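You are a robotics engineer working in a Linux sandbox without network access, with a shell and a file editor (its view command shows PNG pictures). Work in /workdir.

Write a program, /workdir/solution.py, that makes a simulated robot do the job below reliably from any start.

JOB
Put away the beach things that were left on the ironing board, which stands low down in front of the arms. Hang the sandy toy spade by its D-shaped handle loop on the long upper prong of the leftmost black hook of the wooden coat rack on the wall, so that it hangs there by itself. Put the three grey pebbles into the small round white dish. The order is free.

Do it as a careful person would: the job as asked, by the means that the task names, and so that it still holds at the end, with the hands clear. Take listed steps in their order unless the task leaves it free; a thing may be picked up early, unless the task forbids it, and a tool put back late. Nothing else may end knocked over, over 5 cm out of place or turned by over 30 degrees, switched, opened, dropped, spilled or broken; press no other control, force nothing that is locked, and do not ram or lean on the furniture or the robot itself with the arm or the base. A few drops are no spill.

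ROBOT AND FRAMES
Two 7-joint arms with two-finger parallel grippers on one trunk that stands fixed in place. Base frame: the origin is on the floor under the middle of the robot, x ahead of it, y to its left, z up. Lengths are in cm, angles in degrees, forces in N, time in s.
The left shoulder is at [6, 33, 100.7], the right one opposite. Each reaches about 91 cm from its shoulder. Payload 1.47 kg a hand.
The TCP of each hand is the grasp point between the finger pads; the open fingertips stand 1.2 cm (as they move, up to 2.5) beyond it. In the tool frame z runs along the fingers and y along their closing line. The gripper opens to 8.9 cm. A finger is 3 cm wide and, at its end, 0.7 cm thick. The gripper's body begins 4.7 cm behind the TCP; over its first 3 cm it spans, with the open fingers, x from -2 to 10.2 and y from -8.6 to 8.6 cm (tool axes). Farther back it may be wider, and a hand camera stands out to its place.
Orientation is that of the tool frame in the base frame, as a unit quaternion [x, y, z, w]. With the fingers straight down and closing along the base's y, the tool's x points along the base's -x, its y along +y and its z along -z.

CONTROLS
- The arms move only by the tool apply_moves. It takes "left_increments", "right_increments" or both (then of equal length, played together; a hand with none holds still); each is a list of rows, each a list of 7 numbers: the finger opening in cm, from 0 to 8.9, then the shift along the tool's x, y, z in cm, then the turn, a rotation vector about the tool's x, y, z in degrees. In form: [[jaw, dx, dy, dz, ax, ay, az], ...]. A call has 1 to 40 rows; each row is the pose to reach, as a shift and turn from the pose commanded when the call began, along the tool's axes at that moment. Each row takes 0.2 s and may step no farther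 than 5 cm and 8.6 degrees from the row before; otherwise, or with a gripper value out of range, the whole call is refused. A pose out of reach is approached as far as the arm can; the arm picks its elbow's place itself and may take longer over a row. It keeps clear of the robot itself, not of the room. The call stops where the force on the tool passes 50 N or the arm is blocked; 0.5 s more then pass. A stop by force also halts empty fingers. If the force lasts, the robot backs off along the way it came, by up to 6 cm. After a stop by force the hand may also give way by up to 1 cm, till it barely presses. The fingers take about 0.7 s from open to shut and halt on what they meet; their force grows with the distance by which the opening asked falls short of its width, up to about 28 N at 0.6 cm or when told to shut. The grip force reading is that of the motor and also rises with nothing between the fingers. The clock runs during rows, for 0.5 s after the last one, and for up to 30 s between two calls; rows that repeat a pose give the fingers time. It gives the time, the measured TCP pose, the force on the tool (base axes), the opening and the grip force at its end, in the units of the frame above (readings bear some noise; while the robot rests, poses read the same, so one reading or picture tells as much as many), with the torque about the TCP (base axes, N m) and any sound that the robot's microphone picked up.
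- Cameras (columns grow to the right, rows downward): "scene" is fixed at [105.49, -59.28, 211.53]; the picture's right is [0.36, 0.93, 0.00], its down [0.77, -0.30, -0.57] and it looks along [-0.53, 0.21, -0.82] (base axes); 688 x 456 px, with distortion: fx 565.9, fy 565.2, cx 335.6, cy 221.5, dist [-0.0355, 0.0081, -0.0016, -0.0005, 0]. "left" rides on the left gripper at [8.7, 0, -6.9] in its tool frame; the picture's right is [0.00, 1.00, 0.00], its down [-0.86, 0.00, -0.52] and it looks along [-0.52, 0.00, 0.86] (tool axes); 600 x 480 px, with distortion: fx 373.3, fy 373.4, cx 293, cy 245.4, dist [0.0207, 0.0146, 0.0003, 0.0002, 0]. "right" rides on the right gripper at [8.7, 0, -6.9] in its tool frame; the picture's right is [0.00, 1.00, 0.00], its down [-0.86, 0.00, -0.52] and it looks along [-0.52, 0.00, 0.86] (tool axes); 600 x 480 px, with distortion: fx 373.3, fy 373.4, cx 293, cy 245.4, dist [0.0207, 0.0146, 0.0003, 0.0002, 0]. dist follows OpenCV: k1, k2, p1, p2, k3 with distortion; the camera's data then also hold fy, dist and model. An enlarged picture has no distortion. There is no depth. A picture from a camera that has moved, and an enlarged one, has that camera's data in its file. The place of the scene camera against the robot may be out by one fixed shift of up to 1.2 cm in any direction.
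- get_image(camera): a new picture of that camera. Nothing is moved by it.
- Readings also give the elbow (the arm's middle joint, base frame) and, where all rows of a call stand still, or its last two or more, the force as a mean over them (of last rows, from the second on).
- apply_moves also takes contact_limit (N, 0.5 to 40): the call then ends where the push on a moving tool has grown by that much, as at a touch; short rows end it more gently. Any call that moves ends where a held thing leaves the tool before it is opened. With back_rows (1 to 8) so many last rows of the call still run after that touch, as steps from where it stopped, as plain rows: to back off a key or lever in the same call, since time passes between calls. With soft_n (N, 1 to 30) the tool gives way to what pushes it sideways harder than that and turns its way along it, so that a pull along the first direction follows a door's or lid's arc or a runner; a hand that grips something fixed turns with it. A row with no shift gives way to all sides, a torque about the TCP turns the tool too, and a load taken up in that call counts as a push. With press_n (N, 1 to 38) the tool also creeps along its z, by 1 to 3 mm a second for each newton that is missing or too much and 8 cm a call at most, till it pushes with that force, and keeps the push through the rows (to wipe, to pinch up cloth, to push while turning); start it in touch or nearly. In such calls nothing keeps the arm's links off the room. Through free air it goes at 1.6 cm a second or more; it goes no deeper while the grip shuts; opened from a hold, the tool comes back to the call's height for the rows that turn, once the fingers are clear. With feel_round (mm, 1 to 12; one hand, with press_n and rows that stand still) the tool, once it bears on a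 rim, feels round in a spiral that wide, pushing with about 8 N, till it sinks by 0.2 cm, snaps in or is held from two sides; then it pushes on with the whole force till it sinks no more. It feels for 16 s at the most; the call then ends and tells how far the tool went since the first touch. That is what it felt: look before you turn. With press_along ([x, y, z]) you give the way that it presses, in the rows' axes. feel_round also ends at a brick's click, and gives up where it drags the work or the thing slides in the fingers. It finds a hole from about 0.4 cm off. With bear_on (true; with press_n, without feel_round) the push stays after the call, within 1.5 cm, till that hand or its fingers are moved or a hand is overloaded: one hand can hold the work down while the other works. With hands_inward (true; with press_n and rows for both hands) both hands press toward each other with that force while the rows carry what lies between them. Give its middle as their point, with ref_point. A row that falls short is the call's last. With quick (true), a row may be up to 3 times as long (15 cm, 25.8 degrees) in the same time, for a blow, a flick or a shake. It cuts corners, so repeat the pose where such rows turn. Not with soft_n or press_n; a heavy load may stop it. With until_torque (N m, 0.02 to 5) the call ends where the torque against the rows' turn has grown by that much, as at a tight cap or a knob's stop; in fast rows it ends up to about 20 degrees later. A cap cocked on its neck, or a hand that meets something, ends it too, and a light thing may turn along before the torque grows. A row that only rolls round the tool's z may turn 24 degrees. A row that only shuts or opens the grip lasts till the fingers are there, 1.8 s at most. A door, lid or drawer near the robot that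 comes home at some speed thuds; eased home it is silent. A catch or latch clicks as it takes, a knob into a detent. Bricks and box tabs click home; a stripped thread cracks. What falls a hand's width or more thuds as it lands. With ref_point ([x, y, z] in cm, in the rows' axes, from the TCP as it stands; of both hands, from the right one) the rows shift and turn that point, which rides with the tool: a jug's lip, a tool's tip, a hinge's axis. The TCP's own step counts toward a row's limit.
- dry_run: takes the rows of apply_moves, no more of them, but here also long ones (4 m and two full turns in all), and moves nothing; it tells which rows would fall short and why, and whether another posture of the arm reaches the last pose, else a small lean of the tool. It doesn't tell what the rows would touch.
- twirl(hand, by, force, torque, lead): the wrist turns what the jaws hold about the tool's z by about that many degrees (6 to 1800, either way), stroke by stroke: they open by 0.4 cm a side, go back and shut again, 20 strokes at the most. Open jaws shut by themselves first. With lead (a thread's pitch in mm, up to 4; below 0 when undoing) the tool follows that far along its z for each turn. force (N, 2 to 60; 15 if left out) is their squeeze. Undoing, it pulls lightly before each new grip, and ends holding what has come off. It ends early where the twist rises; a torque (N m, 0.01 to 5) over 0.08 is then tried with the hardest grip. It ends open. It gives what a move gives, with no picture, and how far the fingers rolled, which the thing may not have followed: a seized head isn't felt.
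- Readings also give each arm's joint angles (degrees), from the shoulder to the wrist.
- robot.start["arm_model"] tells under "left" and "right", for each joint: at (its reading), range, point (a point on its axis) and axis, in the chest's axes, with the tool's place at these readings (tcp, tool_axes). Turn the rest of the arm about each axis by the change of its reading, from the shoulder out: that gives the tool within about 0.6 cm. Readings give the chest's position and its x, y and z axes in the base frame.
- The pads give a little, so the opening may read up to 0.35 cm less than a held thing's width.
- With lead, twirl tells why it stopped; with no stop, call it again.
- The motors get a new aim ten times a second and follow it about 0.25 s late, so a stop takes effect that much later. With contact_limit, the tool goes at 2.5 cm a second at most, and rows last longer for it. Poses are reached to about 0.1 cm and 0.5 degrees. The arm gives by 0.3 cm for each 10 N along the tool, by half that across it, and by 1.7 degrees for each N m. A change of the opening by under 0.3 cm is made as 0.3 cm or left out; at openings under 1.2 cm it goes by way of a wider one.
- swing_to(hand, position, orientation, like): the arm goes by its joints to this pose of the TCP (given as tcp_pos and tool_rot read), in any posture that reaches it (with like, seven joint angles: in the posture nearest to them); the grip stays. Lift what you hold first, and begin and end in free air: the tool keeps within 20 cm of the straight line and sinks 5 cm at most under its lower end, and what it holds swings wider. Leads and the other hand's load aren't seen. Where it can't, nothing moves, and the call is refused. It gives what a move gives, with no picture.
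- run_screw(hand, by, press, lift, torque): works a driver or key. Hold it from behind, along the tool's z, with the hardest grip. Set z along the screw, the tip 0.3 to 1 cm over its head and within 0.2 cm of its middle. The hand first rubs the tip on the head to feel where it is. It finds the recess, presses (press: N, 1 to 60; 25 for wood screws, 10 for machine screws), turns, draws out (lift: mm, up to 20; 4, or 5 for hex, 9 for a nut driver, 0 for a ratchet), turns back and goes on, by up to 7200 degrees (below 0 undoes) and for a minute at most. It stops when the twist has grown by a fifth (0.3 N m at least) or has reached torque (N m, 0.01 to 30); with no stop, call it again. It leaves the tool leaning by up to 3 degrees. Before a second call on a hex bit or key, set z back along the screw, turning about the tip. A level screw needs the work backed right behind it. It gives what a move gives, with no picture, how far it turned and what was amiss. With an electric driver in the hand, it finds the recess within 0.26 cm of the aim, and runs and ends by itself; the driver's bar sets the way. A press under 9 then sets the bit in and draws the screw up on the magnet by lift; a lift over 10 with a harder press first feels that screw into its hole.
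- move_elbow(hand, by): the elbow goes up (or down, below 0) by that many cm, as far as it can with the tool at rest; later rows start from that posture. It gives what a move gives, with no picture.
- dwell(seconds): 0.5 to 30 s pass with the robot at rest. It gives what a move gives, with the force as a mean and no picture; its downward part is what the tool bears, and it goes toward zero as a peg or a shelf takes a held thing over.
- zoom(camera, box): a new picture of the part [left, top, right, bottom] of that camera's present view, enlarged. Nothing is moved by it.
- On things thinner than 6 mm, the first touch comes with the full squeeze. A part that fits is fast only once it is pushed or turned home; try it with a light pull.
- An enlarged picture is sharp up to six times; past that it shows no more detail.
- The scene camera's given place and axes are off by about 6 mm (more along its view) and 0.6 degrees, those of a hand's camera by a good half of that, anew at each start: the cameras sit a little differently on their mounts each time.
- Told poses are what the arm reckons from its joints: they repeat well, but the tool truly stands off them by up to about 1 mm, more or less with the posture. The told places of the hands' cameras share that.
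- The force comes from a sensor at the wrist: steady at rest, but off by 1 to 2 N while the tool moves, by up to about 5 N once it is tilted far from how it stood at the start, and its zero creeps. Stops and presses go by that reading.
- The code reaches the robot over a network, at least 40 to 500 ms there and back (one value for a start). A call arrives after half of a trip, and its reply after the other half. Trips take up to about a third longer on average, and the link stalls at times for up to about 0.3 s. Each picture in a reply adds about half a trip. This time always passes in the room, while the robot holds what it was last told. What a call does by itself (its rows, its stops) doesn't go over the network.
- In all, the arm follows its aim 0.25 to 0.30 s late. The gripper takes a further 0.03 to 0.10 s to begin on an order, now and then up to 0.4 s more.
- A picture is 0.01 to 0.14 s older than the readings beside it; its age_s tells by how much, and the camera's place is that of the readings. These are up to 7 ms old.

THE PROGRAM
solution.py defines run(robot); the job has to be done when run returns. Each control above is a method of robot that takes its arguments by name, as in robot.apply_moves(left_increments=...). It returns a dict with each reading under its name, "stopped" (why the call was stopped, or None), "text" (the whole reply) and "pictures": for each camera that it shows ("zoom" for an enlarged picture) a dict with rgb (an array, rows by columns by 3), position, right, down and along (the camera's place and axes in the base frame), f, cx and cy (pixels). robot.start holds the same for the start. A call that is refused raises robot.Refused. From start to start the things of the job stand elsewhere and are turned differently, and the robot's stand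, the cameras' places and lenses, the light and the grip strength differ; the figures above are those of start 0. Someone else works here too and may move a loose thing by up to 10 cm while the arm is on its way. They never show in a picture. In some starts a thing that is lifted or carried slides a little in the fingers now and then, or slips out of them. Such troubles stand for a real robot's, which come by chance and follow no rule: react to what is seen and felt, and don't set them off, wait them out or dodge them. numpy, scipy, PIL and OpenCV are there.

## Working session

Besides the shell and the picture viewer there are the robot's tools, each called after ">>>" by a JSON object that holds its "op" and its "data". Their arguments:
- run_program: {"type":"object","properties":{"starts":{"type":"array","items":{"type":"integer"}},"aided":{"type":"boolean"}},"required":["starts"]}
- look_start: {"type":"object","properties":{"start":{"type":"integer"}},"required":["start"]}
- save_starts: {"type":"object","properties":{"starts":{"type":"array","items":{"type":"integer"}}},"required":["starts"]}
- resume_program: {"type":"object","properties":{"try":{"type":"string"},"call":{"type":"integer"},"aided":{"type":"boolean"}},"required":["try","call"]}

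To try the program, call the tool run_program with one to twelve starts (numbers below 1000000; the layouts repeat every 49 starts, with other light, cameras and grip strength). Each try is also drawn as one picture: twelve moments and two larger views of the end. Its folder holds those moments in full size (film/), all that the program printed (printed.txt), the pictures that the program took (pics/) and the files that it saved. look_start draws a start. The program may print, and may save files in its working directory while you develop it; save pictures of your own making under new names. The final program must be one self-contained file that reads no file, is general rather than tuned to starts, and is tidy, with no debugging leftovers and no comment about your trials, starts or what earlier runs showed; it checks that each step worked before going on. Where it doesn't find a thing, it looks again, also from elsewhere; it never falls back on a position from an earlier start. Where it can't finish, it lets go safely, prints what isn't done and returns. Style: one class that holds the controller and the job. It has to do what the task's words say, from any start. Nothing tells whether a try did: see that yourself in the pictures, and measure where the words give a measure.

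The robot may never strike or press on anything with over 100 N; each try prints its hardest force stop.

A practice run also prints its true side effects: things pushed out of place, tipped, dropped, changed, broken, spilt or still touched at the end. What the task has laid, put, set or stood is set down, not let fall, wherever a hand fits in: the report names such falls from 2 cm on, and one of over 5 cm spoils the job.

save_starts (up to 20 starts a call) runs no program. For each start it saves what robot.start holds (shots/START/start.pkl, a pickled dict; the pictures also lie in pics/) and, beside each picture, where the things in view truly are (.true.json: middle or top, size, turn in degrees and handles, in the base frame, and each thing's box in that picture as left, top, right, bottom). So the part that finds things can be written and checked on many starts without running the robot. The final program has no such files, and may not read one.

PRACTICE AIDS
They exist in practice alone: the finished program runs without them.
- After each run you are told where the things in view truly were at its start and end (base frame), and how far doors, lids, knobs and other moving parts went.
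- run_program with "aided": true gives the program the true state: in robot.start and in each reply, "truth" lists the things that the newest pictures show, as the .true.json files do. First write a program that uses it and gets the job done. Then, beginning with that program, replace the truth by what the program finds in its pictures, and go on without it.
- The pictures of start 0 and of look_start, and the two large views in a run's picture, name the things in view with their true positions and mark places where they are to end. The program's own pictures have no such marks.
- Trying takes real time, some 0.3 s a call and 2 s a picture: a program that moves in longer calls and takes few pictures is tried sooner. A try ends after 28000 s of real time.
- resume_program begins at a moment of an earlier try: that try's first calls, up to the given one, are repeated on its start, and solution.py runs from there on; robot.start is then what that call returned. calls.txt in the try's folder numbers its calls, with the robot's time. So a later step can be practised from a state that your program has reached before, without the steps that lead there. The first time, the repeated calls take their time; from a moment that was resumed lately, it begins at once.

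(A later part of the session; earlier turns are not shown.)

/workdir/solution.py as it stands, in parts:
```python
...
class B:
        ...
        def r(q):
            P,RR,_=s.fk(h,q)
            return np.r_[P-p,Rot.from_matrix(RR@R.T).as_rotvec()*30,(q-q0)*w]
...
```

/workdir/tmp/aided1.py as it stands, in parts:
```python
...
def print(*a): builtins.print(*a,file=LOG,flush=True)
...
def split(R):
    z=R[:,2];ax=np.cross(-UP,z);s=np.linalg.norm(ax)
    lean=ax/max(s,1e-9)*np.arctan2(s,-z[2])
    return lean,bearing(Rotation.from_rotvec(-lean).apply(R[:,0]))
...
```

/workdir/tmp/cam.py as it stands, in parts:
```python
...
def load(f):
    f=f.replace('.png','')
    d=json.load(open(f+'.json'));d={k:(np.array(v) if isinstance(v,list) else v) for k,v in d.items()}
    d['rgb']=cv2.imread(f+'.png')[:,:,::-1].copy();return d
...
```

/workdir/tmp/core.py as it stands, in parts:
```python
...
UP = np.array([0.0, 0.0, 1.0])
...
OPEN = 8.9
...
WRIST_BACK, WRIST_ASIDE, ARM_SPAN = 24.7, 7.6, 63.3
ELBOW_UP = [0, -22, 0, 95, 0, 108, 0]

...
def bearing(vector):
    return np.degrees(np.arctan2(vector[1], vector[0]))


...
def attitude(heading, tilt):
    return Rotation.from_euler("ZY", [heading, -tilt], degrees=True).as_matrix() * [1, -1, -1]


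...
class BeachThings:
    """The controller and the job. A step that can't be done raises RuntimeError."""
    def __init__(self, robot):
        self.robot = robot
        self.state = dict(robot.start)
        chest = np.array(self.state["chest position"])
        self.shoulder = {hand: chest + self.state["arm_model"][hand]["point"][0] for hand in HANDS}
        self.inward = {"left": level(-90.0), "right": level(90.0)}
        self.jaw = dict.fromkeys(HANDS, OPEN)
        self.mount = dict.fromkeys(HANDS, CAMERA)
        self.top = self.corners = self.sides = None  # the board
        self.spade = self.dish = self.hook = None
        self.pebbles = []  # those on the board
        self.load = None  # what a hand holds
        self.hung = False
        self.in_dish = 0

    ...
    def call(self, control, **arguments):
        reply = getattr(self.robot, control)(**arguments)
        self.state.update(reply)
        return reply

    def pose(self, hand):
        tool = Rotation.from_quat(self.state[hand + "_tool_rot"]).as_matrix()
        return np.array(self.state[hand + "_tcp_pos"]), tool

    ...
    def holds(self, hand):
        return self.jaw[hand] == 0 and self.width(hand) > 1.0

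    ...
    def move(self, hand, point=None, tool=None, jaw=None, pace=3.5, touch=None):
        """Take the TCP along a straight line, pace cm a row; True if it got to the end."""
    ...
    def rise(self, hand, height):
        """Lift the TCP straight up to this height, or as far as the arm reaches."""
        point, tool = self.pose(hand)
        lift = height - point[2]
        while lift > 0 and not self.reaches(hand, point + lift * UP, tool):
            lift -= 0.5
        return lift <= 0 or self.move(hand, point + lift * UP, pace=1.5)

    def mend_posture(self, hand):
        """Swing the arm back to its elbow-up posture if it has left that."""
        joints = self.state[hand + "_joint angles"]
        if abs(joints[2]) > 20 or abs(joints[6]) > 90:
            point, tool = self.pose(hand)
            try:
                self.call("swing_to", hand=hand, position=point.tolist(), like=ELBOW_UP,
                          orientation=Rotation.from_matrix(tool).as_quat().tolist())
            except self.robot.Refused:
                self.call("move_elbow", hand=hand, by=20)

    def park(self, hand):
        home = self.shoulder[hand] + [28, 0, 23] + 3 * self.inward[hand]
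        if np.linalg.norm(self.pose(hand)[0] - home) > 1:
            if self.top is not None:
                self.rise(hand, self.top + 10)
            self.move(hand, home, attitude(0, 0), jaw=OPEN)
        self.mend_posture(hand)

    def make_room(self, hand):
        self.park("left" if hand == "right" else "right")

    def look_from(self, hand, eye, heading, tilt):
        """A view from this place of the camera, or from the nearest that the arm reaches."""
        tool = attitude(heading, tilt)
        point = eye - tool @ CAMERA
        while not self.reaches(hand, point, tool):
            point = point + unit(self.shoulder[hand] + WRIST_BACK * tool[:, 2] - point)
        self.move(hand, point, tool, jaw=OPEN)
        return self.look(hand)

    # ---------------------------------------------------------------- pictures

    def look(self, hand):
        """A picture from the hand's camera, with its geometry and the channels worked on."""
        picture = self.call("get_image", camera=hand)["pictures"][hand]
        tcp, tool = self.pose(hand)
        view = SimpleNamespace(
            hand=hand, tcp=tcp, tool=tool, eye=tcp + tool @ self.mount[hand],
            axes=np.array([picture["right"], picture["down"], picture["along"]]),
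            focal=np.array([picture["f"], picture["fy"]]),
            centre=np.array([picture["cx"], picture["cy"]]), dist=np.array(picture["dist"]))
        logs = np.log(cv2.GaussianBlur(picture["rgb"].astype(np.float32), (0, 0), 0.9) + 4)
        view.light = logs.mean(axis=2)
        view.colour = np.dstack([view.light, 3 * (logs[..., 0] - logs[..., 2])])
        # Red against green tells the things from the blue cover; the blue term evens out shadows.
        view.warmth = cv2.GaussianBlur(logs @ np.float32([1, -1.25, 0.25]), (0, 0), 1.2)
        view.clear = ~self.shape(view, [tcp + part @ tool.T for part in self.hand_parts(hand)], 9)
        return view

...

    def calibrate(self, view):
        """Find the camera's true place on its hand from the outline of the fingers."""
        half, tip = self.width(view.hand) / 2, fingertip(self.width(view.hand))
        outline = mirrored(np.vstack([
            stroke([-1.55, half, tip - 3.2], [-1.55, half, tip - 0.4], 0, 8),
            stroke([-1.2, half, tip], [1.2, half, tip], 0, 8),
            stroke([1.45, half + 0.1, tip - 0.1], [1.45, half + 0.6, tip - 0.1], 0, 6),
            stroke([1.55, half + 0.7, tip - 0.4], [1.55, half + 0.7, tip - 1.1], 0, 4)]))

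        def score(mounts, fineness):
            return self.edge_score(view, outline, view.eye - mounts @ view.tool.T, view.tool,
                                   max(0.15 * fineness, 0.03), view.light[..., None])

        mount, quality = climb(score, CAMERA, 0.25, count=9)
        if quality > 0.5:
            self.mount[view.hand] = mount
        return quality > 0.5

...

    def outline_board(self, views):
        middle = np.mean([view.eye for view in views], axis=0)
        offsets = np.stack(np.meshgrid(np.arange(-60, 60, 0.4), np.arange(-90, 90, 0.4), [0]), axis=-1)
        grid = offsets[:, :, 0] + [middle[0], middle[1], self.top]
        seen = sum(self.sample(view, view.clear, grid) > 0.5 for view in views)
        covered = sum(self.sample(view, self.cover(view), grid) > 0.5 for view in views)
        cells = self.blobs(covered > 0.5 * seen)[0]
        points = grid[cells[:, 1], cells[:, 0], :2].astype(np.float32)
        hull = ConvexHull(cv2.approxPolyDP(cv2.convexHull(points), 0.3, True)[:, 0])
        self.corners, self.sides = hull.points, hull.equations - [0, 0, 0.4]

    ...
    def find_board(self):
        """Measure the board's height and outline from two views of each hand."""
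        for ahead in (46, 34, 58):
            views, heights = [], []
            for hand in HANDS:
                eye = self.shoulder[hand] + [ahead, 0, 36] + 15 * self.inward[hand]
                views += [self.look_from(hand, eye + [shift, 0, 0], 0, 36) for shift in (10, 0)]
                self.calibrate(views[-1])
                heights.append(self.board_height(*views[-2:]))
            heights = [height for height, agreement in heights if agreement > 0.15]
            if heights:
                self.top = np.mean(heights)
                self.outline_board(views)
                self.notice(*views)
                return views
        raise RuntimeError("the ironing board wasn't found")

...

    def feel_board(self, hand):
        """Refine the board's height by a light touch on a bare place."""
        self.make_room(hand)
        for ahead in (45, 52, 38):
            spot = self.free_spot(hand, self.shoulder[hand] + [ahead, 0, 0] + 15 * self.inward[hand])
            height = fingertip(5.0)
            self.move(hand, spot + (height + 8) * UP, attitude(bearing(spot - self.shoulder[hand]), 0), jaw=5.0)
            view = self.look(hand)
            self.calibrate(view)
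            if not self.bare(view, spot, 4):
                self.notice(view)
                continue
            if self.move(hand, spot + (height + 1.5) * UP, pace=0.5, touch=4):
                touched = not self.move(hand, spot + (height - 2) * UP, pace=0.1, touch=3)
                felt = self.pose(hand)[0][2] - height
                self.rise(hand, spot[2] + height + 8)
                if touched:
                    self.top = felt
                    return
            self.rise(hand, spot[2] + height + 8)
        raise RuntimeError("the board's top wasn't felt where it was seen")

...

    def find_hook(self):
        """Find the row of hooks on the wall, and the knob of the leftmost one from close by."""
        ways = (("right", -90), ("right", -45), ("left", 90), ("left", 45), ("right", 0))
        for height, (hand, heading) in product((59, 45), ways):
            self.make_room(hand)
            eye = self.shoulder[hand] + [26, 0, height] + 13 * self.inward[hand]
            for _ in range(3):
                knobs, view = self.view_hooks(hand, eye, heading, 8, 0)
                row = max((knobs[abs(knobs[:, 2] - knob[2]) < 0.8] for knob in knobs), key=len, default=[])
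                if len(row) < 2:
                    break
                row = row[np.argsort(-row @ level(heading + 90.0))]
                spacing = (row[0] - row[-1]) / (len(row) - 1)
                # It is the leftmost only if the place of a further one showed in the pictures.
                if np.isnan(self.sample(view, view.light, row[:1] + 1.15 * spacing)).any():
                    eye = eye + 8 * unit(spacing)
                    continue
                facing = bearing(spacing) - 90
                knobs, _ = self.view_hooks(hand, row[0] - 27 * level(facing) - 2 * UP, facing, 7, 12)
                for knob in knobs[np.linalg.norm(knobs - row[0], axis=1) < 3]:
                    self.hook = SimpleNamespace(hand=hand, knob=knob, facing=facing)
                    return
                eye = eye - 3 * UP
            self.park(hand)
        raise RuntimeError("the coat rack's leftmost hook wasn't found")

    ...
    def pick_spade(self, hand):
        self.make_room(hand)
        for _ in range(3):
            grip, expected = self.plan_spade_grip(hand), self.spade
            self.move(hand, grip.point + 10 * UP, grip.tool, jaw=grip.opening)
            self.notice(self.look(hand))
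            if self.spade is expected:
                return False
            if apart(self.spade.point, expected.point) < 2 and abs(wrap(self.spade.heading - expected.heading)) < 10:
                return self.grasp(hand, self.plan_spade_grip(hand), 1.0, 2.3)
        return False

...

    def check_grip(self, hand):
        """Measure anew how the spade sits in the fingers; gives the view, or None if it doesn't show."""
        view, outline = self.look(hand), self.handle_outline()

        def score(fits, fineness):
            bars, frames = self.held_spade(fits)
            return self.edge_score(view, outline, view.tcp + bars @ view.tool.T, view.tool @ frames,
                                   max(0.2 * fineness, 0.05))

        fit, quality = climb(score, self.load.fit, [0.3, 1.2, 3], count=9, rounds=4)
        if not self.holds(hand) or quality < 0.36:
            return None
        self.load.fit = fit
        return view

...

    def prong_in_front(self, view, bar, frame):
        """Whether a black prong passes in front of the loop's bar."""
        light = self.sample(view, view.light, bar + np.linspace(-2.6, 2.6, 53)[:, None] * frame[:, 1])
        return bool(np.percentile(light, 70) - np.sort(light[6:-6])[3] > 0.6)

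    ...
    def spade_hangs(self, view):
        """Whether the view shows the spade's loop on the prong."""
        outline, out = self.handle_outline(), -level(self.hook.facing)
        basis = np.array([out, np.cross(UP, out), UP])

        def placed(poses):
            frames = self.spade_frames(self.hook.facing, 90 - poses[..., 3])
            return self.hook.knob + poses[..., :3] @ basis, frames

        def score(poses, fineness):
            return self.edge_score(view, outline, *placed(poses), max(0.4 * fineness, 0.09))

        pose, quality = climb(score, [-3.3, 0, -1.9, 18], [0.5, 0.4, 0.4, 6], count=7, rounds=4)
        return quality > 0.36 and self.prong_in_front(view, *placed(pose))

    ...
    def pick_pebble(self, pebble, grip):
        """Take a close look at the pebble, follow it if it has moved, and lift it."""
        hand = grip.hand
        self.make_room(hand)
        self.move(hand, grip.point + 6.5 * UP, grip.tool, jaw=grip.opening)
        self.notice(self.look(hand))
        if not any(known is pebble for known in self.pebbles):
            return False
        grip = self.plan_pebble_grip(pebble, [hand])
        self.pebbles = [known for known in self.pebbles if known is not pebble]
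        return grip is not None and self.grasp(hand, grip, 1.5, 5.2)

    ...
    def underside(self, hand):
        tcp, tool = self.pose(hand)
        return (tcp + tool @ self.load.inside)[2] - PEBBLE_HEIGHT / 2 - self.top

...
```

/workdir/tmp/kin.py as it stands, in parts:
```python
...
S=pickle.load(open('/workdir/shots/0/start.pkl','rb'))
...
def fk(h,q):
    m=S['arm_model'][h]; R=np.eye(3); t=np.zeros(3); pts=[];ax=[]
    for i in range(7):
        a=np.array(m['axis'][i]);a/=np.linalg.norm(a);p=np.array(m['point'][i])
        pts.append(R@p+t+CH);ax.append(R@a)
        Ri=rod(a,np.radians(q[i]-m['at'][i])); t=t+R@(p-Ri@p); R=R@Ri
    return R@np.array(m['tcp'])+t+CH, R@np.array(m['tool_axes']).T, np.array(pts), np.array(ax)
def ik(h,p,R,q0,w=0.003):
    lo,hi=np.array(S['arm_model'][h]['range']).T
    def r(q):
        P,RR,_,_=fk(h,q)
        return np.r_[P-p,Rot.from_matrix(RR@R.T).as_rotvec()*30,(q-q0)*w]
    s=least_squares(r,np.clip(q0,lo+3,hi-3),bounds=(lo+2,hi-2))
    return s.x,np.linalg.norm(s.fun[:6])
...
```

View /workdir/tmp/a.png

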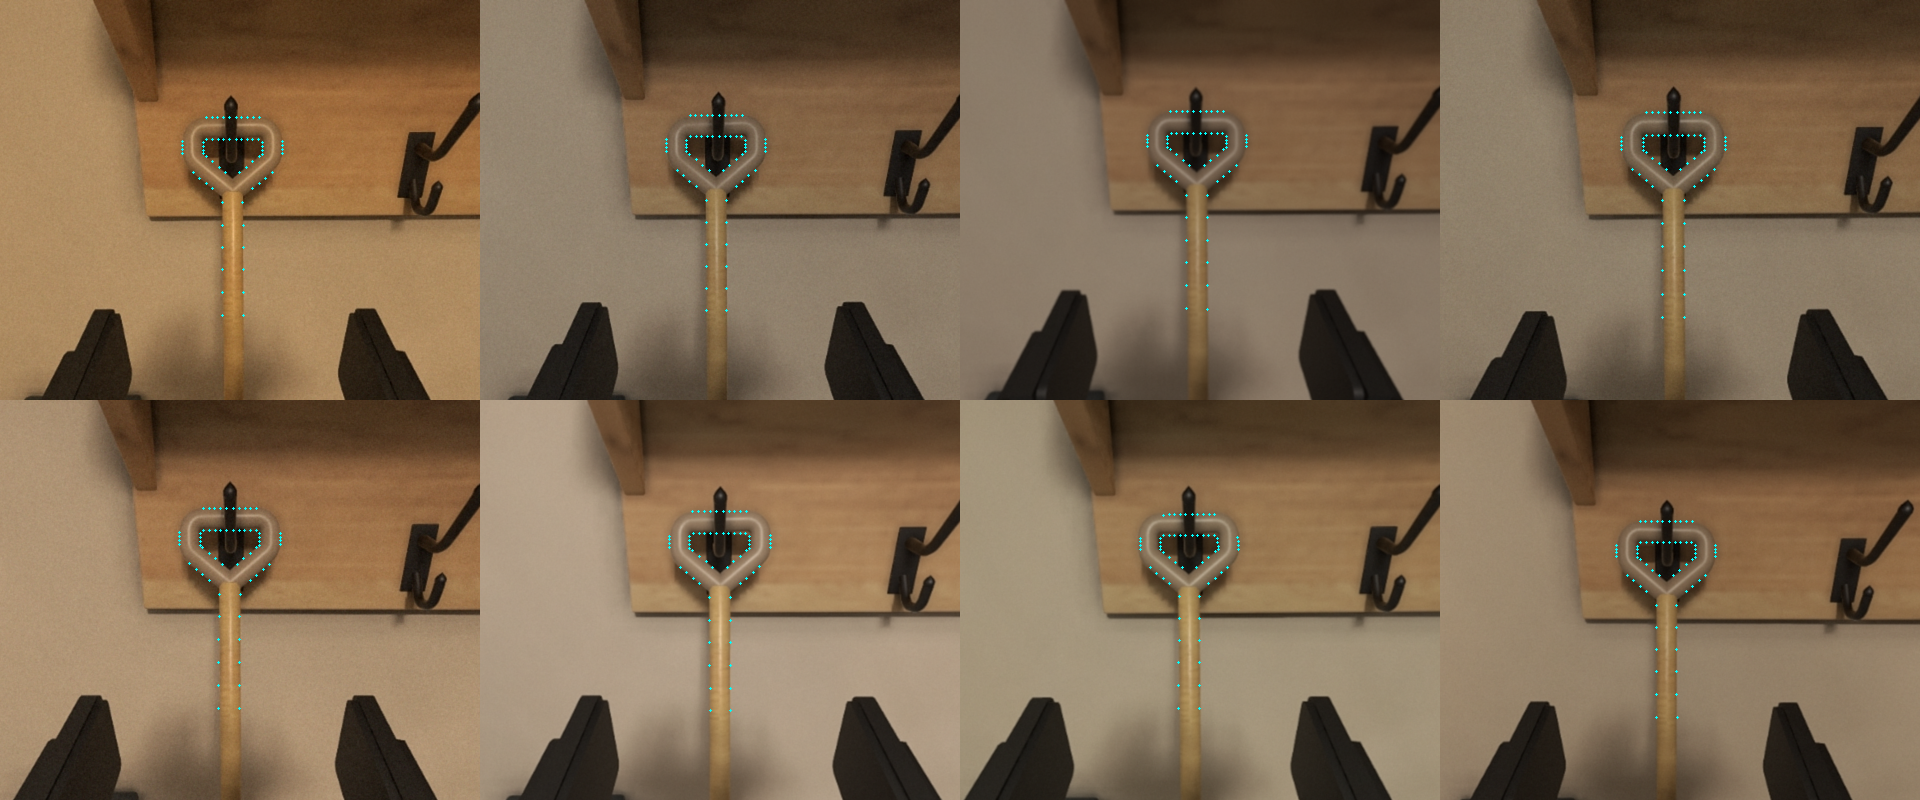

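```bash
cd /workdir/tmp; python3 - <<'E'
s=open('core.py').read()
s=s.replace("return quality > 0.36 and self.prong_in_front(view, *placed(pose))","return quality > 0.45 and self.prong_in_front(view, *placed(pose))")
s=s.replace("[-3.3, 0, -1.9, 18]","[-2.9, 0, -1.9, 18]")
open('core.py','w').write(s)
E
cat > footer.py <<'E'


# ---- development logging
import time, traceback
np.set_printoptions(precision=2, suppress=True, linewidth=250)
_LOG = open("log.txt", "w")
def _f(x):
    if isinstance(x, SimpleNamespace):
        return "<" + " ".join(f"{k}={_f(v)}" for k, v in vars(x).items() if k in ("point", "quality", "heading", "tilt", "hand", "knob", "facing", "area", "opening", "cost", "fit", "inside") and not hasattr(x, "light")) + ">"
    if isinstance(x, np.ndarray):
        return "R" if x.shape == (3, 3) and abs(np.linalg.det(x) - 1) < .01 else str(x).replace("\n", "") if x.size < 20 else "..."
    if isinstance(x, (float, np.floating)): return "%.2f" % x
    if isinstance(x, (list, tuple)): return "(" + ",".join(map(_f, x)) + ")"
    return "fn" if callable(x) else str(x)
def _log(*a): print(*a, file=_LOG, flush=True)
_N = [0]
_call = BeachThings.call
def _logged_call(self, control, **a):
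    _N[0] += 1
    h = a.get("hand") or a.get("camera") or ("left" if "left_increments" in a else "right")
    before = self.pose(h)[0]
    try: r = _call(self, control, **a)
    except Exception as e:
        _log("  #%d REFUSED" % _N[0], control, e); raise
    s = self.state
    snd = [l for l in r["text"].split("\n") if "sound" in l or "hear" in l]
    if control == "get_image":
        p, T = self.pose(h)
        _log("  #%d look" % _N[0], h, "settle", p - before, "told mount", T.T @ (r["pictures"][h]["position"] - p), snd or "")
    else:
        _log("  #%d %.0fs" % (_N[0], s["time_s"]), control[:5], h, self.pose(h)[0], "q", np.round(s[h + "_joint angles"]).astype(int), "w", s[h + "_width"], "F", s[h + "_force"], (r["stopped"] or "")[:75], snd or "")
    return r
BeachThings.call = _logged_call
def _wrap(name, extra=None):
    fn = getattr(BeachThings, name)
    def w(self, *a, **k):
        t = time.process_time()
        try: r = fn(self, *a, **k)
        except Exception as e:
            _log(name, "RAISED", repr(e)); raise
        if name != "move" or not r:
            _log(name, _f(a), "->", _f(r), _f(extra(self, *a)) if extra else "", "%.1fcpu" % (time.process_time() - t) if name in ("notice",) else "")
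        return r
    setattr(BeachThings, name, w)
for _n in "move board_height locate_hooks pick_spade thread_loop spade_hangs prong_in_front pick_pebble plan_set_down set_in_dish set_aside put_back grasp free_spot attempt".split():
    _wrap(_n) if _n != "prong_in_front" else _wrap(_n)
_wrap("calibrate", lambda s, v: s.mount[v.hand])
_wrap("feel_board", lambda s, h: s.top)
_wrap("outline_board", lambda s, v: (s.top, s.corners.min(0), s.corners.max(0)))
_wrap("notice", lambda s, *v: ("dish", s.dish, "spade", s.spade, s.pebbles))
_wrap("find_hook", lambda s: s.hook)
_wrap("check_grip", lambda s, h: s.load.fit)
_rel = BeachThings.release
def _release(self, hand, opening):
    if self.holds(hand): _log("release underside %.2f" % self.underside(hand), "rel dish", self.dish and (self.pose(hand)[0] + self.pose(hand)[1] @ self.load.inside - self.dish.point))
    return _rel(self, hand, opening)
BeachThings.release = _release
E
cat > mk.sh <<'E'
#!/bin/sh
cd /workdir; if [ "$1" = clean ]; then cp tmp/core.py solution.py; else cat tmp/core.py tmp/footer.py > solution.py; fi; python3 -c "import ast;ast.parse(open('solution.py').read())"; wc -l solution.py
E
chmod +x mk.sh; ./mk.sh
```

```text
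1059 solution.py
```

>>> {"op": "run_program", "data": {"starts": [14,8]}}

```text
start 14: the program ran to its end; ended at 50 s after 25 calls; force stops 0; side effects: none; picture: runs/013_start14/film.png
truly, at the start (base frame, cm): sand spade middle [50.0, -16.5, 88.7], turned 0.0 degrees; left coat rack hook top [30.0, -74.5, 161.8], turned 180.0 degrees; beach pebble middle [63.4, -14.6, 88.8], turned -43.0 degrees; ramekin middle [72.2, -25.0, 90.0], turned 153.0 degrees; beach pebble middle [45.7, 4.9, 88.8], turned 98.0 degrees; beach pebble middle [60.4, -32.0, 88.8], turned 65.0 degrees; right key safe code wheel middle [43.6, -73.3, 128.5], turned to 0.0 degrees (shut 0.0, open 324.0); key safe door middle [48.0, -73.4, 120.2], turned to -0.0 degrees (shut 0.0, open 95.0); middle key safe code wheel middle [48.0, -73.3, 128.5], turned to 0.0 degrees (shut 0.0, open 324.0)
truly, at the end (base frame, cm): sand spade middle [50.0, -16.5, 88.7], turned 0.0 degrees; left coat rack hook top [30.0, -74.5, 161.8], turned 180.0 degrees; beach pebble middle [63.4, -14.6, 88.8], turned -43.0 degrees; ramekin middle [72.2, -25.0, 90.0], turned 153.0 degrees; beach pebble middle [45.7, 4.9, 88.8], turned 98.0 degrees; beach pebble middle [60.4, -32.0, 88.8], turned 65.0 degrees; ironing board middle [60.0, -12.0, 43.9], turned -90.0 degrees
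truly, parts that move: right key safe code wheel turns from 0 (shut) to 324 (open) degrees: 0 at the start, 0 to 0 on the way, 0 at the end; key safe door turns from 0 (shut) to 95 (open) degrees: -0 at the start, -0 to -0 on the way, -0 at the end; middle key safe code wheel turns from 0 (shut) to 324 (open) degrees: 0 at the start, 0 to 0 on the way, 0 at the end
Nothing is done: the board's top wasn't felt where it was seen.

start 8: the program ran to its end; ended at 57 s after 25 calls; force stops 0; side effects: none; picture: runs/013_start8/film.png
truly, at the start (base frame, cm): sand spade middle [60.0, -6.5, 88.7], turned 0.0 degrees; left coat rack hook top [40.0, -64.5, 161.8], turned 180.0 degrees; beach pebble middle [87.1, -8.3, 88.8], turned -161.0 degrees; ramekin middle [82.6, 6.7, 90.0], turned 76.0 degrees; beach pebble middle [71.9, 19.5, 88.8], turned -5.0 degrees; beach pebble middle [83.6, -16.2, 88.8], turned -7.0 degrees; right key safe code wheel middle [53.6, -63.3, 128.5], turned to 0.0 degrees (shut 0.0, open 324.0); key safe door middle [58.0, -63.4, 120.2], turned to -0.0 degrees (shut 0.0, open 95.0); middle key safe code wheel middle [58.0, -63.3, 128.5], turned to 0.0 degrees (shut 0.0, open 324.0); left key safe code wheel middle [62.4, -63.3, 128.5], turned to 0.0 degrees (shut 0.0, open 324.0)
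truly, at the end (base frame, cm): sand spade middle [60.0, -6.5, 88.7], turned 0.0 degrees; left coat rack hook top [40.0, -64.5, 161.8], turned 180.0 degrees; beach pebble middle [87.1, -8.3, 88.8], turned -161.0 degrees; ramekin middle [82.6, 6.7, 90.0], turned 76.0 degrees; beach pebble middle [71.9, 19.5, 88.8], turned -5.0 degrees; beach pebble middle [83.6, -16.2, 88.8], turned -7.0 degrees; right key safe code wheel middle [53.6, -63.3, 128.5], turned to 0.0 degrees (shut 0.0, open 324.0); key safe door middle [58.0, -63.4, 120.2], turned to -0.0 degrees (shut 0.0, open 95.0); middle key safe code wheel middle [58.0, -63.3, 128.5], turned to 0.0 degrees (shut 0.0, open 324.0); left key safe code wheel middle [62.4, -63.3, 128.5], turned to 0.0 degrees (shut 0.0, open 324.0)
truly, parts that move: right key safe code wheel turns from 0 (shut) to 324 (open) degrees: 0 at the start, 0 to 0 on the way, 0 at the end; key safe door turns from 0 (shut) to 95 (open) degrees: -0 at the start, -0 to -0 on the way, -0 at the end; middle key safe code wheel turns from 0 (shut) to 324 (open) degrees: 0 at the start, 0 to 0 on the way, 0 at the end; left key safe code wheel turns from 0 (shut) to 324 (open) degrees: 0 at the start, 0 to 0 on the way, 0 at the end
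Nothing is done: the board's top wasn't felt where it was seen.
```

```bash
cd /workdir; cut -c1-260 runs/013_start14/log.txt; grep -v "#" runs/013_start8/log.txt | cut -c1-200
```

```text
  #1 1s swing left [ 32.77  33.04 122.96] q [  86  -51  -33   97  -30  124 -135] w 8.88 F [0.4, 0.0, 0.2]  
  #2 8s swing right [ 32.79 -33.06 122.91] q [-66 -42  30  99  22 117 148] w 8.88 F [0.2, -0.1, 0.2]  
  #3 10s apply left [ 42.35  27.55 124.09] q [ 151  -73  -18   88  -81  156 -176] w 8.88 F [0.5, -0.2, 0.7]  
move (left,[ 59.03  18.01 126.  ],R) -> False  
  #4 look left settle [0. 0. 0.] told mount [ 8.6   0.05 -7.01] 
  #5 12s apply left [ 42.34  27.55 124.09] q [ 151  -73  -18   88  -81  156 -176] w 8.88 F [0.5, 0.0, 0.5]  
move (left,[ 49.03  18.01 126.  ],R) -> False  
  #6 look left settle [0. 0. 0.] told mount [ 8.63  0.07 -7.  ] 
calibrate (<>) -> True [ 8.92 -0.06 -7.28] 
board_height (<>,<>) -> (50.16,0.92)  
  #7 15s apply right [ 40.76 -28.5  123.87] q [-134  -74   16   88   74  155  175] w 8.88 F [0.0, -0.4, 0.2]  
move (right,[ 59.03 -17.99 126.  ],R) -> False  
  #8 look right settle [0. 0. 0.] told mount [ 8.71  0.06 -6.93] 
  #9 16s apply right [ 40.72 -28.48 123.88] q [-134  -74   16   88   74  155  175] w 8.88 F [0.0, -0.2, 0.0]  
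move (right,[ 49.03 -17.99 126.  ],R) -> False  
  #10 look right settle [0. 0. 0.] told mount [ 8.69  0.09 -6.92] 
calibrate (<>) -> True [ 8.97 -0.03 -6.93] 
board_height (<>,<>) -> (49.90,0.80)  
outline_board ((<>,<>,<>,<>)) -> None (50.03,[ 45.09 -82.95],[95.49 37.85]) 
notice (<>,<>,<>,<>) -> None (dish,None,spade,None,(<point=[ 90.74 -10.9   50.93] area=11.04>,<point=[91.99 -8.25 50.93] area=10.18>,<point=[88.16 -8.15 50.93] area=13.14>,<point=[ 84.87 -40.66  50.93] area=10.94>,<point=[ 82.71 -43.18  50.93] area=11.41>,<poi
  #11 20s apply left [ 42.35  27.55 124.09] q [ 151  -73  -18   88  -81  156 -176] w 8.88 F [0.6, -0.1, 0.6]  
move (left,[ 34.01  30.01 123.7 ],R) -> False  
  #12 26s swing left [ 42.34  27.56 124.06] q [-52 -34  35  97  24  98 101] w 8.88 F [0.4, 0.1, 0.6]  
free_spot (right,[ 51.01 -17.99 100.7 ]) -> [ 55.09 -18.95  50.03]  
  #13 27s apply right [ 40.84 -28.49 123.76] q [-134  -74   17   89   74  155  175] w 4.99 F [-0.2, 0.1, -0.1]  
move (right,[ 55.09 -18.95  60.29],R) -> False  
  #14 look right settle [0. 0. 0.] told mount [ 8.72  0.07 -6.91] 
calibrate (<>) -> True [ 8.92 -0.03 -6.93] 
  #15 33s apply right [ 43.12 -26.91 112.19] q [-133  -97   18  111   80  154  175] w 4.99 F [-0.3, 0.1, 0.0]  
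  #16 34s apply right [ 43.35 -26.81 111.48] q [-134  -98   17  112   81  156  175] w 4.99 F [-0.1, -0.2, -0.1]  
move (right,[ 55.09 -18.95  53.79]) -> False  
free_spot (right,[ 58.01 -17.99 100.7 ]) -> [ 57.09 -18.95  50.03]  
  #17 35s apply right [ 43.35 -26.82 111.49] q [-134  -98   17  112   81  156  175] w 4.99 F [0.1, -0.1, 0.0]  
move (right,[ 57.09 -18.95  60.29],R) -> False  
  #18 look right settle [0. 0. 0.] told mount [ 8.72  0.08 -6.93] 
calibrate (<>) -> True [ 8.92 -0.05 -6.92] 
  #19 36s apply right [ 43.35 -26.82 111.49] q [-134  -98   17  112   81  156  175] w 4.99 F [0.1, -0.2, -0.2]  
move (right,[ 57.09 -18.95  53.79]) -> False  
free_spot (right,[ 44.01 -17.99 100.7 ]) -> [ 55.09 -18.95  50.03]  
  #20 37s apply right [ 43.35 -26.82 111.49] q [-134  -98   17  112   81  156  175] w 4.99 F [0.1, -0.2, 0.0]  
move (right,[ 55.09 -18.95  60.29],R) -> False  
  #21 look right settle [0. 0. 0.] told mount [ 8.72  0.08 -6.92] 
calibrate (<>) -> True [ 8.92 -0.05 -6.93] 
  #22 38s apply right [ 43.35 -26.82 111.49] q [-134  -98   17  112   81  156  175] w 4.99 F [0.1, 0.1, -0.3]  
move (right,[ 55.09 -18.95  53.79]) -> False  
feel_board RAISED RuntimeError("the board's top wasn't felt where it was seen")
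attempt (fn) -> the board's top wasn't felt where it was seen  
  #23 42s apply left [ 34.08  30.1  123.69] q [-20 -29  15  97   8 111  -4] w 8.88 F [0.3, -0.1, 0.6]  
attempt (fn) -> None  
  #24 44s apply right [ 43.34 -26.84 111.49] q [-134  -98   17  112   81  156  175] w 8.88 F [-0.1, 0.0, -0.1]  
move (right,[ 34.01 -29.99 123.7 ],R) -> False  
  #25 50s swing right [ 43.4  -26.85 111.46] q [ 52 -33 -30 121 -21  79 -98] w 8.88 F [0.0, 0.0, -0.1]  
attempt (fn) -> None  
move (left,[ 59.01  17.98 126.01],R) -> False  
move (left,[ 49.01  17.98 126.01],R) -> False  
calibrate (<>) -> True [ 8.65 -0.05 -6.82] 
board_height (<>,<>) -> (50.13,0.96)  
move (right,[ 59.01 -18.02 126.01],R) -> False  
move (right,[ 49.01 -18.02 126.01],R) -> False  
calibrate (<>) -> True [ 8.75 -0.28 -7.03] 
board_height (<>,<>) -> (88.05,0.88)  
outline_board ((<>,<>,<>,<>)) -> None (69.09,[ 57.83 -82.13],[95.43 51.87]) 
notice (<>,<>,<>,<>) -> None (dish,<point=[ 68.43 -20.83  69.09] quality=0.58>,spade,<point=[ 72.65 -23.02  69.84] heading=-86.62 quality=0.56>,(<point=[87.46 12.04 69.99] area=14.95>)) 1.4cpu
move (left,[ 33.99  29.98 123.71],R) -> False  
free_spot (right,[ 50.99 -18.02 100.71]) -> [ 69.83 -34.13  69.09]  
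move (right,[ 69.83 -34.13  79.35],R) -> False  
calibrate (<>) -> True [ 8.75 -0.25 -7.01] 
move (right,[ 69.83 -34.13  72.85]) -> False  
free_spot (right,[ 57.99 -18.02 100.71]) -> [ 69.83 -34.13  69.09]  
move (right,[ 69.83 -34.13  79.35],R) -> False  
calibrate (<>) -> True [ 8.75 -0.25 -7.01] 
move (right,[ 69.83 -34.13  72.85]) -> False  
free_spot (right,[ 43.99 -18.02 100.71]) -> [ 69.83 -34.13  69.09]  
move (right,[ 69.83 -34.13  79.35],R) -> False  
calibrate (<>) -> True [ 8.75 -0.27 -6.98] 
move (right,[ 69.83 -34.13  72.85]) -> False  
feel_board RAISED RuntimeError("the board's top wasn't felt where it was seen")
attempt (fn) -> the board's top wasn't felt where it was seen  
attempt (fn) -> None  
move (right,[ 33.99 -30.02 123.71],R) -> False  
attempt (fn) -> None  
```

```bash
cd /workdir; cat > solution.py <<'E'
import numpy as np
def run(r):
    print(r.start['left_joint angles'],r.start['right_joint angles'])
    for h,y in(('left',33),('right',-33)):
        for p,like in(([36,y,123],[0,-22,0,95,0,108,0]),([34,y*30/33,123.7],[0,-22,0,95,0,108,0]),([34,y*30/33,123.7],[0,-22,0,95,0,108,0])):
            try:
                s=r.swing_to(hand=h,position=p,orientation=[1,0,0,0],like=like);print(h,p,s['time_s'],s[h+'_joint angles'],s['text'].split('\n')[0][:150])
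            except r.Refused as e: print(h,p,e)
E
grep -n "swing" runs/010_start0/solution.py runs/011_start14/solution.py | cut -c1-250; python3 - <<'E'
import sys;sys.path.insert(0,'/workdir/tmp')
from kin import *
np.set_printoptions(precision=1,suppress=True)
for h,y in(('left',33),('right',-33)):
    for p in([36,y,123],[32.7,y,123],[34,y*30/33,123.7]):
        print(h,p,ik(h,np.array(p,float),np.diag([1.,-1,-1]),np.array([0,-22,0,95,0,108,0.])))
import glob
Q=np.array([pickle.load(open(f,'rb'))['left_joint angles']+pickle.load(open(f,'rb'))['right_joint angles'] for f in glob.glob('/workdir/shots/*/start.pkl')]);print(Q.min(0),Q.max(0))
E
```

```text
runs/010_start0/solution.py:131:            s.st=s.r.swing_to(hand=h,position=[36,s.sh[h][1],123],orientation=Rotation.from_matrix(att(0,0)).as_quat().tolist(),like=[0,-22,0,95,0,108,0])
runs/011_start14/solution.py:134:            s.st=s.r.swing_to(hand=h,position=[36,s.sh[h][1],123],orientation=Rotation.from_matrix(att(0,0)).as_quat().tolist(),like=[0,-22,0,95,0,108,0])
left [36, 33, 123] (array([ -0. , -25. ,  -0. ,  96.5,  -0. , 108.5,  -0. ]), np.float64(0.00010632559502577562))
left [32.7, 33, 123] (array([  0. , -30.6,  -0. , 100.4,  -0. , 110.2,  -0. ]), np.float64(0.00031028517738781336))
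left [34, 30.0, 123.7] (array([  0.8, -27.4,   3.1,  96.9,   1.5, 110.5,   4.1]), np.float64(0.00018033733196826733))
right [36, -33, 123] (array([ -0. , -25. ,  -0. ,  96.5,  -0. , 108.5,  -0. ]), np.float64(0.00010630034591196153))
right [32.7, -33, 123] (array([ -0. , -30.6,  -0. , 100.4,  -0. , 110.2,  -0. ]), np.float64(0.00031035347576886037))
right [34, -30.0, 123.7] (array([  0.8, -27.4,   3.1,  96.9,   1.5, 110.5,   4.1]), np.float64(0.0001804771470664362))
[  86.9  -51.4  -32.8   96.9  -31.1  124.9 -133.9   60.2  -40.3  -28.7
   99.   -20.2  115.9 -151.4] [  87.2  -51.2  -32.6   97.1  -30.9  125.3 -133.6   60.5  -40.1  -28.4
   99.3  -19.9  116.1 -151.1]
```

>>> {"op": "run_program", "data": {"starts": [14], "aided": true}}

```text
start 14: the program ran to its end; ended at 11 s after 6 calls; force stops 0; side effects: none; picture: runs/014_start14/film.png
truly, at the start (base frame, cm): sand spade middle [50.0, -16.5, 88.7], turned 0.0 degrees; left coat rack hook top [30.0, -74.5, 161.8], turned 180.0 degrees; beach pebble middle [63.4, -14.6, 88.8], turned -43.0 degrees; ramekin middle [72.2, -25.0, 90.0], turned 153.0 degrees; beach pebble middle [45.7, 4.9, 88.8], turned 98.0 degrees; beach pebble middle [60.4, -32.0, 88.8], turned 65.0 degrees; right key safe code wheel middle [43.6, -73.3, 128.5], turned to 0.0 degrees (shut 0.0, open 324.0); key safe door middle [48.0, -73.4, 120.2], turned to -0.0 degrees (shut 0.0, open 95.0); middle key safe code wheel middle [48.0, -73.3, 128.5], turned to 0.0 degrees (shut 0.0, open 324.0)
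truly, at the end (base frame, cm): sand spade middle [50.0, -16.5, 88.7], turned 0.0 degrees; left coat rack hook top [30.0, -74.5, 161.8], turned 180.0 degrees; beach pebble middle [63.4, -14.6, 88.8], turned -43.0 degrees; ramekin middle [72.2, -25.0, 90.0], turned 153.0 degrees; beach pebble middle [45.7, 4.9, 88.8], turned 98.0 degrees; beach pebble middle [60.4, -32.0, 88.8], turned 65.0 degrees; right key safe code wheel middle [43.6, -73.3, 128.5], turned to 0.0 degrees (shut 0.0, open 324.0)
truly, parts that move: right key safe code wheel turns from 0 (shut) to 324 (open) degrees: 0 at the start, 0 to 0 on the way, 0 at the end; key safe door turns from 0 (shut) to 95 (open) degrees: -0 at the start, -0 to -0 on the way, -0 at the end; middle key safe code wheel turns from 0 (shut) to 324 (open) degrees: 0 at the start, 0 to 0 on the way, 0 at the end; left key safe code wheel turns from 0 (shut) to 324 (open) degrees: 0 at the start, 0 to 0 on the way, 0 at the end
[87.1, -51.3, -32.7, 97.0, -31.0, 125.0, -133.8] [60.4, -40.1, -28.6, 99.1, -20.1, 116.0, -151.3]
left [36, 33, 123] 3.4 [0.7, -24.9, -0.4, 96.4, -0.2, 108.6, 0.2] time_s: 3.4
left [34, 30.0, 123.7] 4.3 [1.6, -27.5, 2.8, 97.0, 1.2, 110.5, 4.3] time_s: 4.3
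left [34, 30.0, 123.7] 5.2 [1.6, -27.4, 2.7, 96.9, 1.3, 110.5, 4.2] time_s: 5.2
right [36, -33, 123] 9.0 [1.6, -25.0, -1.0, 96.6, -0.5, 108.5, 0.6] time_s: 9.0
right [34, -30.0, 123.7] 9.9 [2.5, -27.6, 2.2, 97.0, 1.0, 110.4, 4.7] time_s: 9.9
right [34, -30.0, 123.7] 10.9 [2.5, -27.5, 2.1, 96.9, 1.0, 110.5, 4.6] time_s: 10.9
```

```bash
cd /workdir; python3 - <<'E'
import sys;sys.path.insert(0,'/workdir/tmp')
from kin import *
np.set_printoptions(precision=1,suppress=True)
def chk(h,q0,q1):
    P=np.array([fk(h,np.array(q0)*(1-t)+np.array(q1)*t)[0] for t in np.linspace(0,1,21)])
    L=np.linspace(P[0],P[-1],30);d=np.linalg.norm(P[:,None]-L,axis=2).min(1)
    print(h,'dev %.1f sink %.1f'%(d.max(),min(P[0,2],P[-1,2])-P[:,2].min()),P[10],fk(h,(np.array(q0)+q1)/2)[1][:,2])
for h in('left','right'):
    for q1 in([0,-25,0,96.5,0,108.5,0],[0,-30.6,0,100.4,0,110.2,0]): chk(h,S[h+'_joint angles'],q1)
chk('right',S['right_joint angles'],[-66,-42,30,99,22,117,148])
chk('left',[151,-73,-18,88,-81,156,-176],[-52,-34,35,97,24,98,101])
E
```

```text
left dev 4.6 sink 0.0 [ 29.7  32.2 126.2] [ 0.1  0.  -1. ]
left dev 5.1 sink 0.0 [ 28.4  33.  125.8] [ 0.1  0.  -1. ]
right dev 1.6 sink 0.0 [ 32.5 -32.5 124.5] [ 0. -0. -1.]
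right dev 2.1 sink 0.0 [ 31.  -33.  124.3] [ 0. -0. -1.]
right dev 8.3 sink 0.0 [ 25.6 -33.1 127.2] [ 0.1  0.  -1. ]
left dev 28.9 sink 0.0 [ 15.9  32.2 134.7] [ 0.5  0.2 -0.9]
```

```bash
cd /workdir/tmp; python3 - <<'E'
s=open('core.py').read()
a=s.index('    def mend_posture');b=s.index('    def make_room')
s=s[:a]+'''    def home(self, hand):
        return self.shoulder[hand] + [28, 0, 23] + 3 * self.inward[hand]

    def swing_home(self, hand):
        """Go home by the joints, into the elbow-up posture from which all other moves start."""
        self.call("swing_to", hand=hand, position=self.home(hand).tolist(), like=ELBOW_UP,
                  orientation=Rotation.from_matrix(attitude(0, 0)).as_quat().tolist())

    def park(self, hand):
        if np.linalg.norm(self.pose(hand)[0] - self.home(hand)) > 1:
            if self.top is not None:
                self.rise(hand, self.top + 10)
            there = self.move(hand, self.home(hand), attitude(0, 0), jaw=OPEN)
            if not there or abs(self.state[hand + "_joint angles"][2]) > 15:
                self.swing_home(hand)

    def go(self, hand, point, tool, jaw):
        """Take the empty hand through free air to a pose, if need be by way of its home."""
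        if not self.move(hand, point, tool, jaw):
            self.park(hand)
            if not self.move(hand, point, tool, jaw):
                raise RuntimeError(f"the {hand} hand didn't get where it had to")

'''+s[b:]
s=s.replace("ELBOW_UP = [0, -22, 0, 95, 0, 108, 0]","ELBOW_UP = [0, -27, 0, 97, 0, 110, 0]")
s=s.replace('''        self.move(hand, point, tool, jaw=OPEN)
        return self.look(hand)''','''        self.go(hand, point, tool, OPEN)
        return self.look(hand)''')
s=s.replace("            self.mend_posture(hand)\n        self.find_board()","            self.swing_home(hand)\n        self.find_board()")
s=s.replace('''            if heights:
                self.top''','''            if heights and np.ptp(heights) < 2:
                self.top''')
s=s.replace("self.move(hand, spot + (height + 8) * UP, attitude(bearing(spot - self.shoulder[hand]), 0), jaw=5.0)","self.go(hand, spot + (height + 8) * UP, attitude(bearing(spot - self.shoulder[hand]), 0), 5.0)")
s=s.replace("self.move(hand, grip.point + 10 * UP, grip.tool, jaw=grip.opening)","self.go(hand, grip.point + 10 * UP, grip.tool, grip.opening)")
s=s.replace("self.move(hand, grip.point + 6.5 * UP, grip.tool, jaw=grip.opening)","self.go(hand, grip.point + 6.5 * UP, grip.tool, grip.opening)")
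open('core.py','w').write(s)
E
grep -n mend core.py; ./mk.sh
```

```text
1063 solution.py
```

>>> {"op": "run_program", "data": {"starts": [14,8]}}

```text
start 14: the program ran to its end; ended at 218 s after 114 calls; force stops 0; side effects: none; picture: runs/015_start14/film.png
truly, at the start (base frame, cm): sand spade middle [50.0, -16.5, 88.7], turned 0.0 degrees; left coat rack hook top [30.0, -74.5, 161.8], turned 180.0 degrees; beach pebble middle [63.4, -14.6, 88.8], turned -43.0 degrees; ramekin middle [72.2, -25.0, 90.0], turned 153.0 degrees; beach pebble middle [45.7, 4.9, 88.8], turned 98.0 degrees; beach pebble middle [60.4, -32.0, 88.8], turned 65.0 degrees; right key safe code wheel middle [43.6, -73.3, 128.5], turned to 0.0 degrees (shut 0.0, open 324.0); key safe door middle [48.0, -73.4, 120.2], turned to -0.0 degrees (shut 0.0, open 95.0); middle key safe code wheel middle [48.0, -73.3, 128.5], turned to 0.0 degrees (shut 0.0, open 324.0)
truly, at the end (base frame, cm): sand spade middle [29.9, -68.4, 148.1], turned -1.0 degrees; left coat rack hook top [30.0, -74.5, 161.8], turned 180.0 degrees; beach pebble middle [73.8, -25.3, 91.5], turned -45.0 degrees; ramekin middle [72.3, -25.0, 90.0], turned 153.0 degrees; beach pebble middle [73.6, -25.3, 89.4], turned -13.0 degrees; beach pebble middle [70.6, -25.0, 90.0], turned -24.0 degrees; right key safe code wheel middle [43.6, -73.3, 128.5], turned to 0.0 degrees (shut 0.0, open 324.0)
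truly, parts that move: right key safe code wheel turns from 0 (shut) to 324 (open) degrees: 0 at the start, 0 to 0 on the way, 0 at the end; key safe door turns from 0 (shut) to 95 (open) degrees: -0 at the start, -0 to -0 on the way, -0 at the end; middle key safe code wheel turns from 0 (shut) to 324 (open) degrees: 0 at the start, 0 to 0 on the way, 0 at the end; left key safe code wheel turns from 0 (shut) to 324 (open) degrees: 0 at the start, 0 to 0 on the way, 0 at the end
The spade hangs on the leftmost hook and the pebbles are in the dish.

start 8: the program ran to its end; ended at 376 s after 165 calls; force stops 0; side effects: none; picture: runs/015_start8/film.png
truly, at the start (base frame, cm): sand spade middle [60.0, -6.5, 88.7], turned 0.0 degrees; left coat rack hook top [40.0, -64.5, 161.8], turned 180.0 degrees; beach pebble middle [87.1, -8.3, 88.8], turned -161.0 degrees; ramekin middle [82.6, 6.7, 90.0], turned 76.0 degrees; beach pebble middle [71.9, 19.5, 88.8], turned -5.0 degrees; beach pebble middle [83.6, -16.2, 88.8], turned -7.0 degrees; right key safe code wheel middle [53.6, -63.3, 128.5], turned to 0.0 degrees (shut 0.0, open 324.0); key safe door middle [58.0, -63.4, 120.2], turned to -0.0 degrees (shut 0.0, open 95.0); middle key safe code wheel middle [58.0, -63.3, 128.5], turned to 0.0 degrees (shut 0.0, open 324.0); left key safe code wheel middle [62.4, -63.3, 128.5], turned to 0.0 degrees (shut 0.0, open 324.0)
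truly, at the end (base frame, cm): sand spade middle [40.0, -58.5, 148.1], turned 3.0 degrees; left coat rack hook top [40.0, -64.5, 161.8], turned 180.0 degrees; beach pebble middle [81.8, 6.2, 92.6], turned 158.0 degrees; ramekin middle [82.2, 6.8, 90.0], turned 74.0 degrees; beach pebble middle [82.8, 6.9, 89.4], turned 3.0 degrees; beach pebble middle [82.3, 6.3, 91.0], turned 11.0 degrees; right key safe code wheel middle [53.6, -63.3, 128.5], turned to 0.0 degrees (shut 0.0, open 324.0); middle key safe code wheel middle [58.0, -63.3, 128.5], turned to 0.0 degrees (shut 0.0, open 324.0); key safe door middle [58.0, -63.4, 120.2], turned to -0.0 degrees (shut 0.0, open 95.0); left key safe code wheel middle [62.4, -63.3, 128.5], turned to 0.0 degrees (shut 0.0, open 324.0)
truly, parts that move: right key safe code wheel turns from 0 (shut) to 324 (open) degrees: 0 at the start, 0 to 0 on the way, 0 at the end; key safe door turns from 0 (shut) to 95 (open) degrees: -0 at the start, -0 to -0 on the way, -0 at the end; middle key safe code wheel turns from 0 (shut) to 324 (open) degrees: 0 at the start, 0 to 0 on the way, 0 at the end; left key safe code wheel turns from 0 (shut) to 324 (open) degrees: 0 at the start, 0 to 0 on the way, 0 at the end
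The spade hangs on the leftmost hook and the pebbles are in the dish.
```

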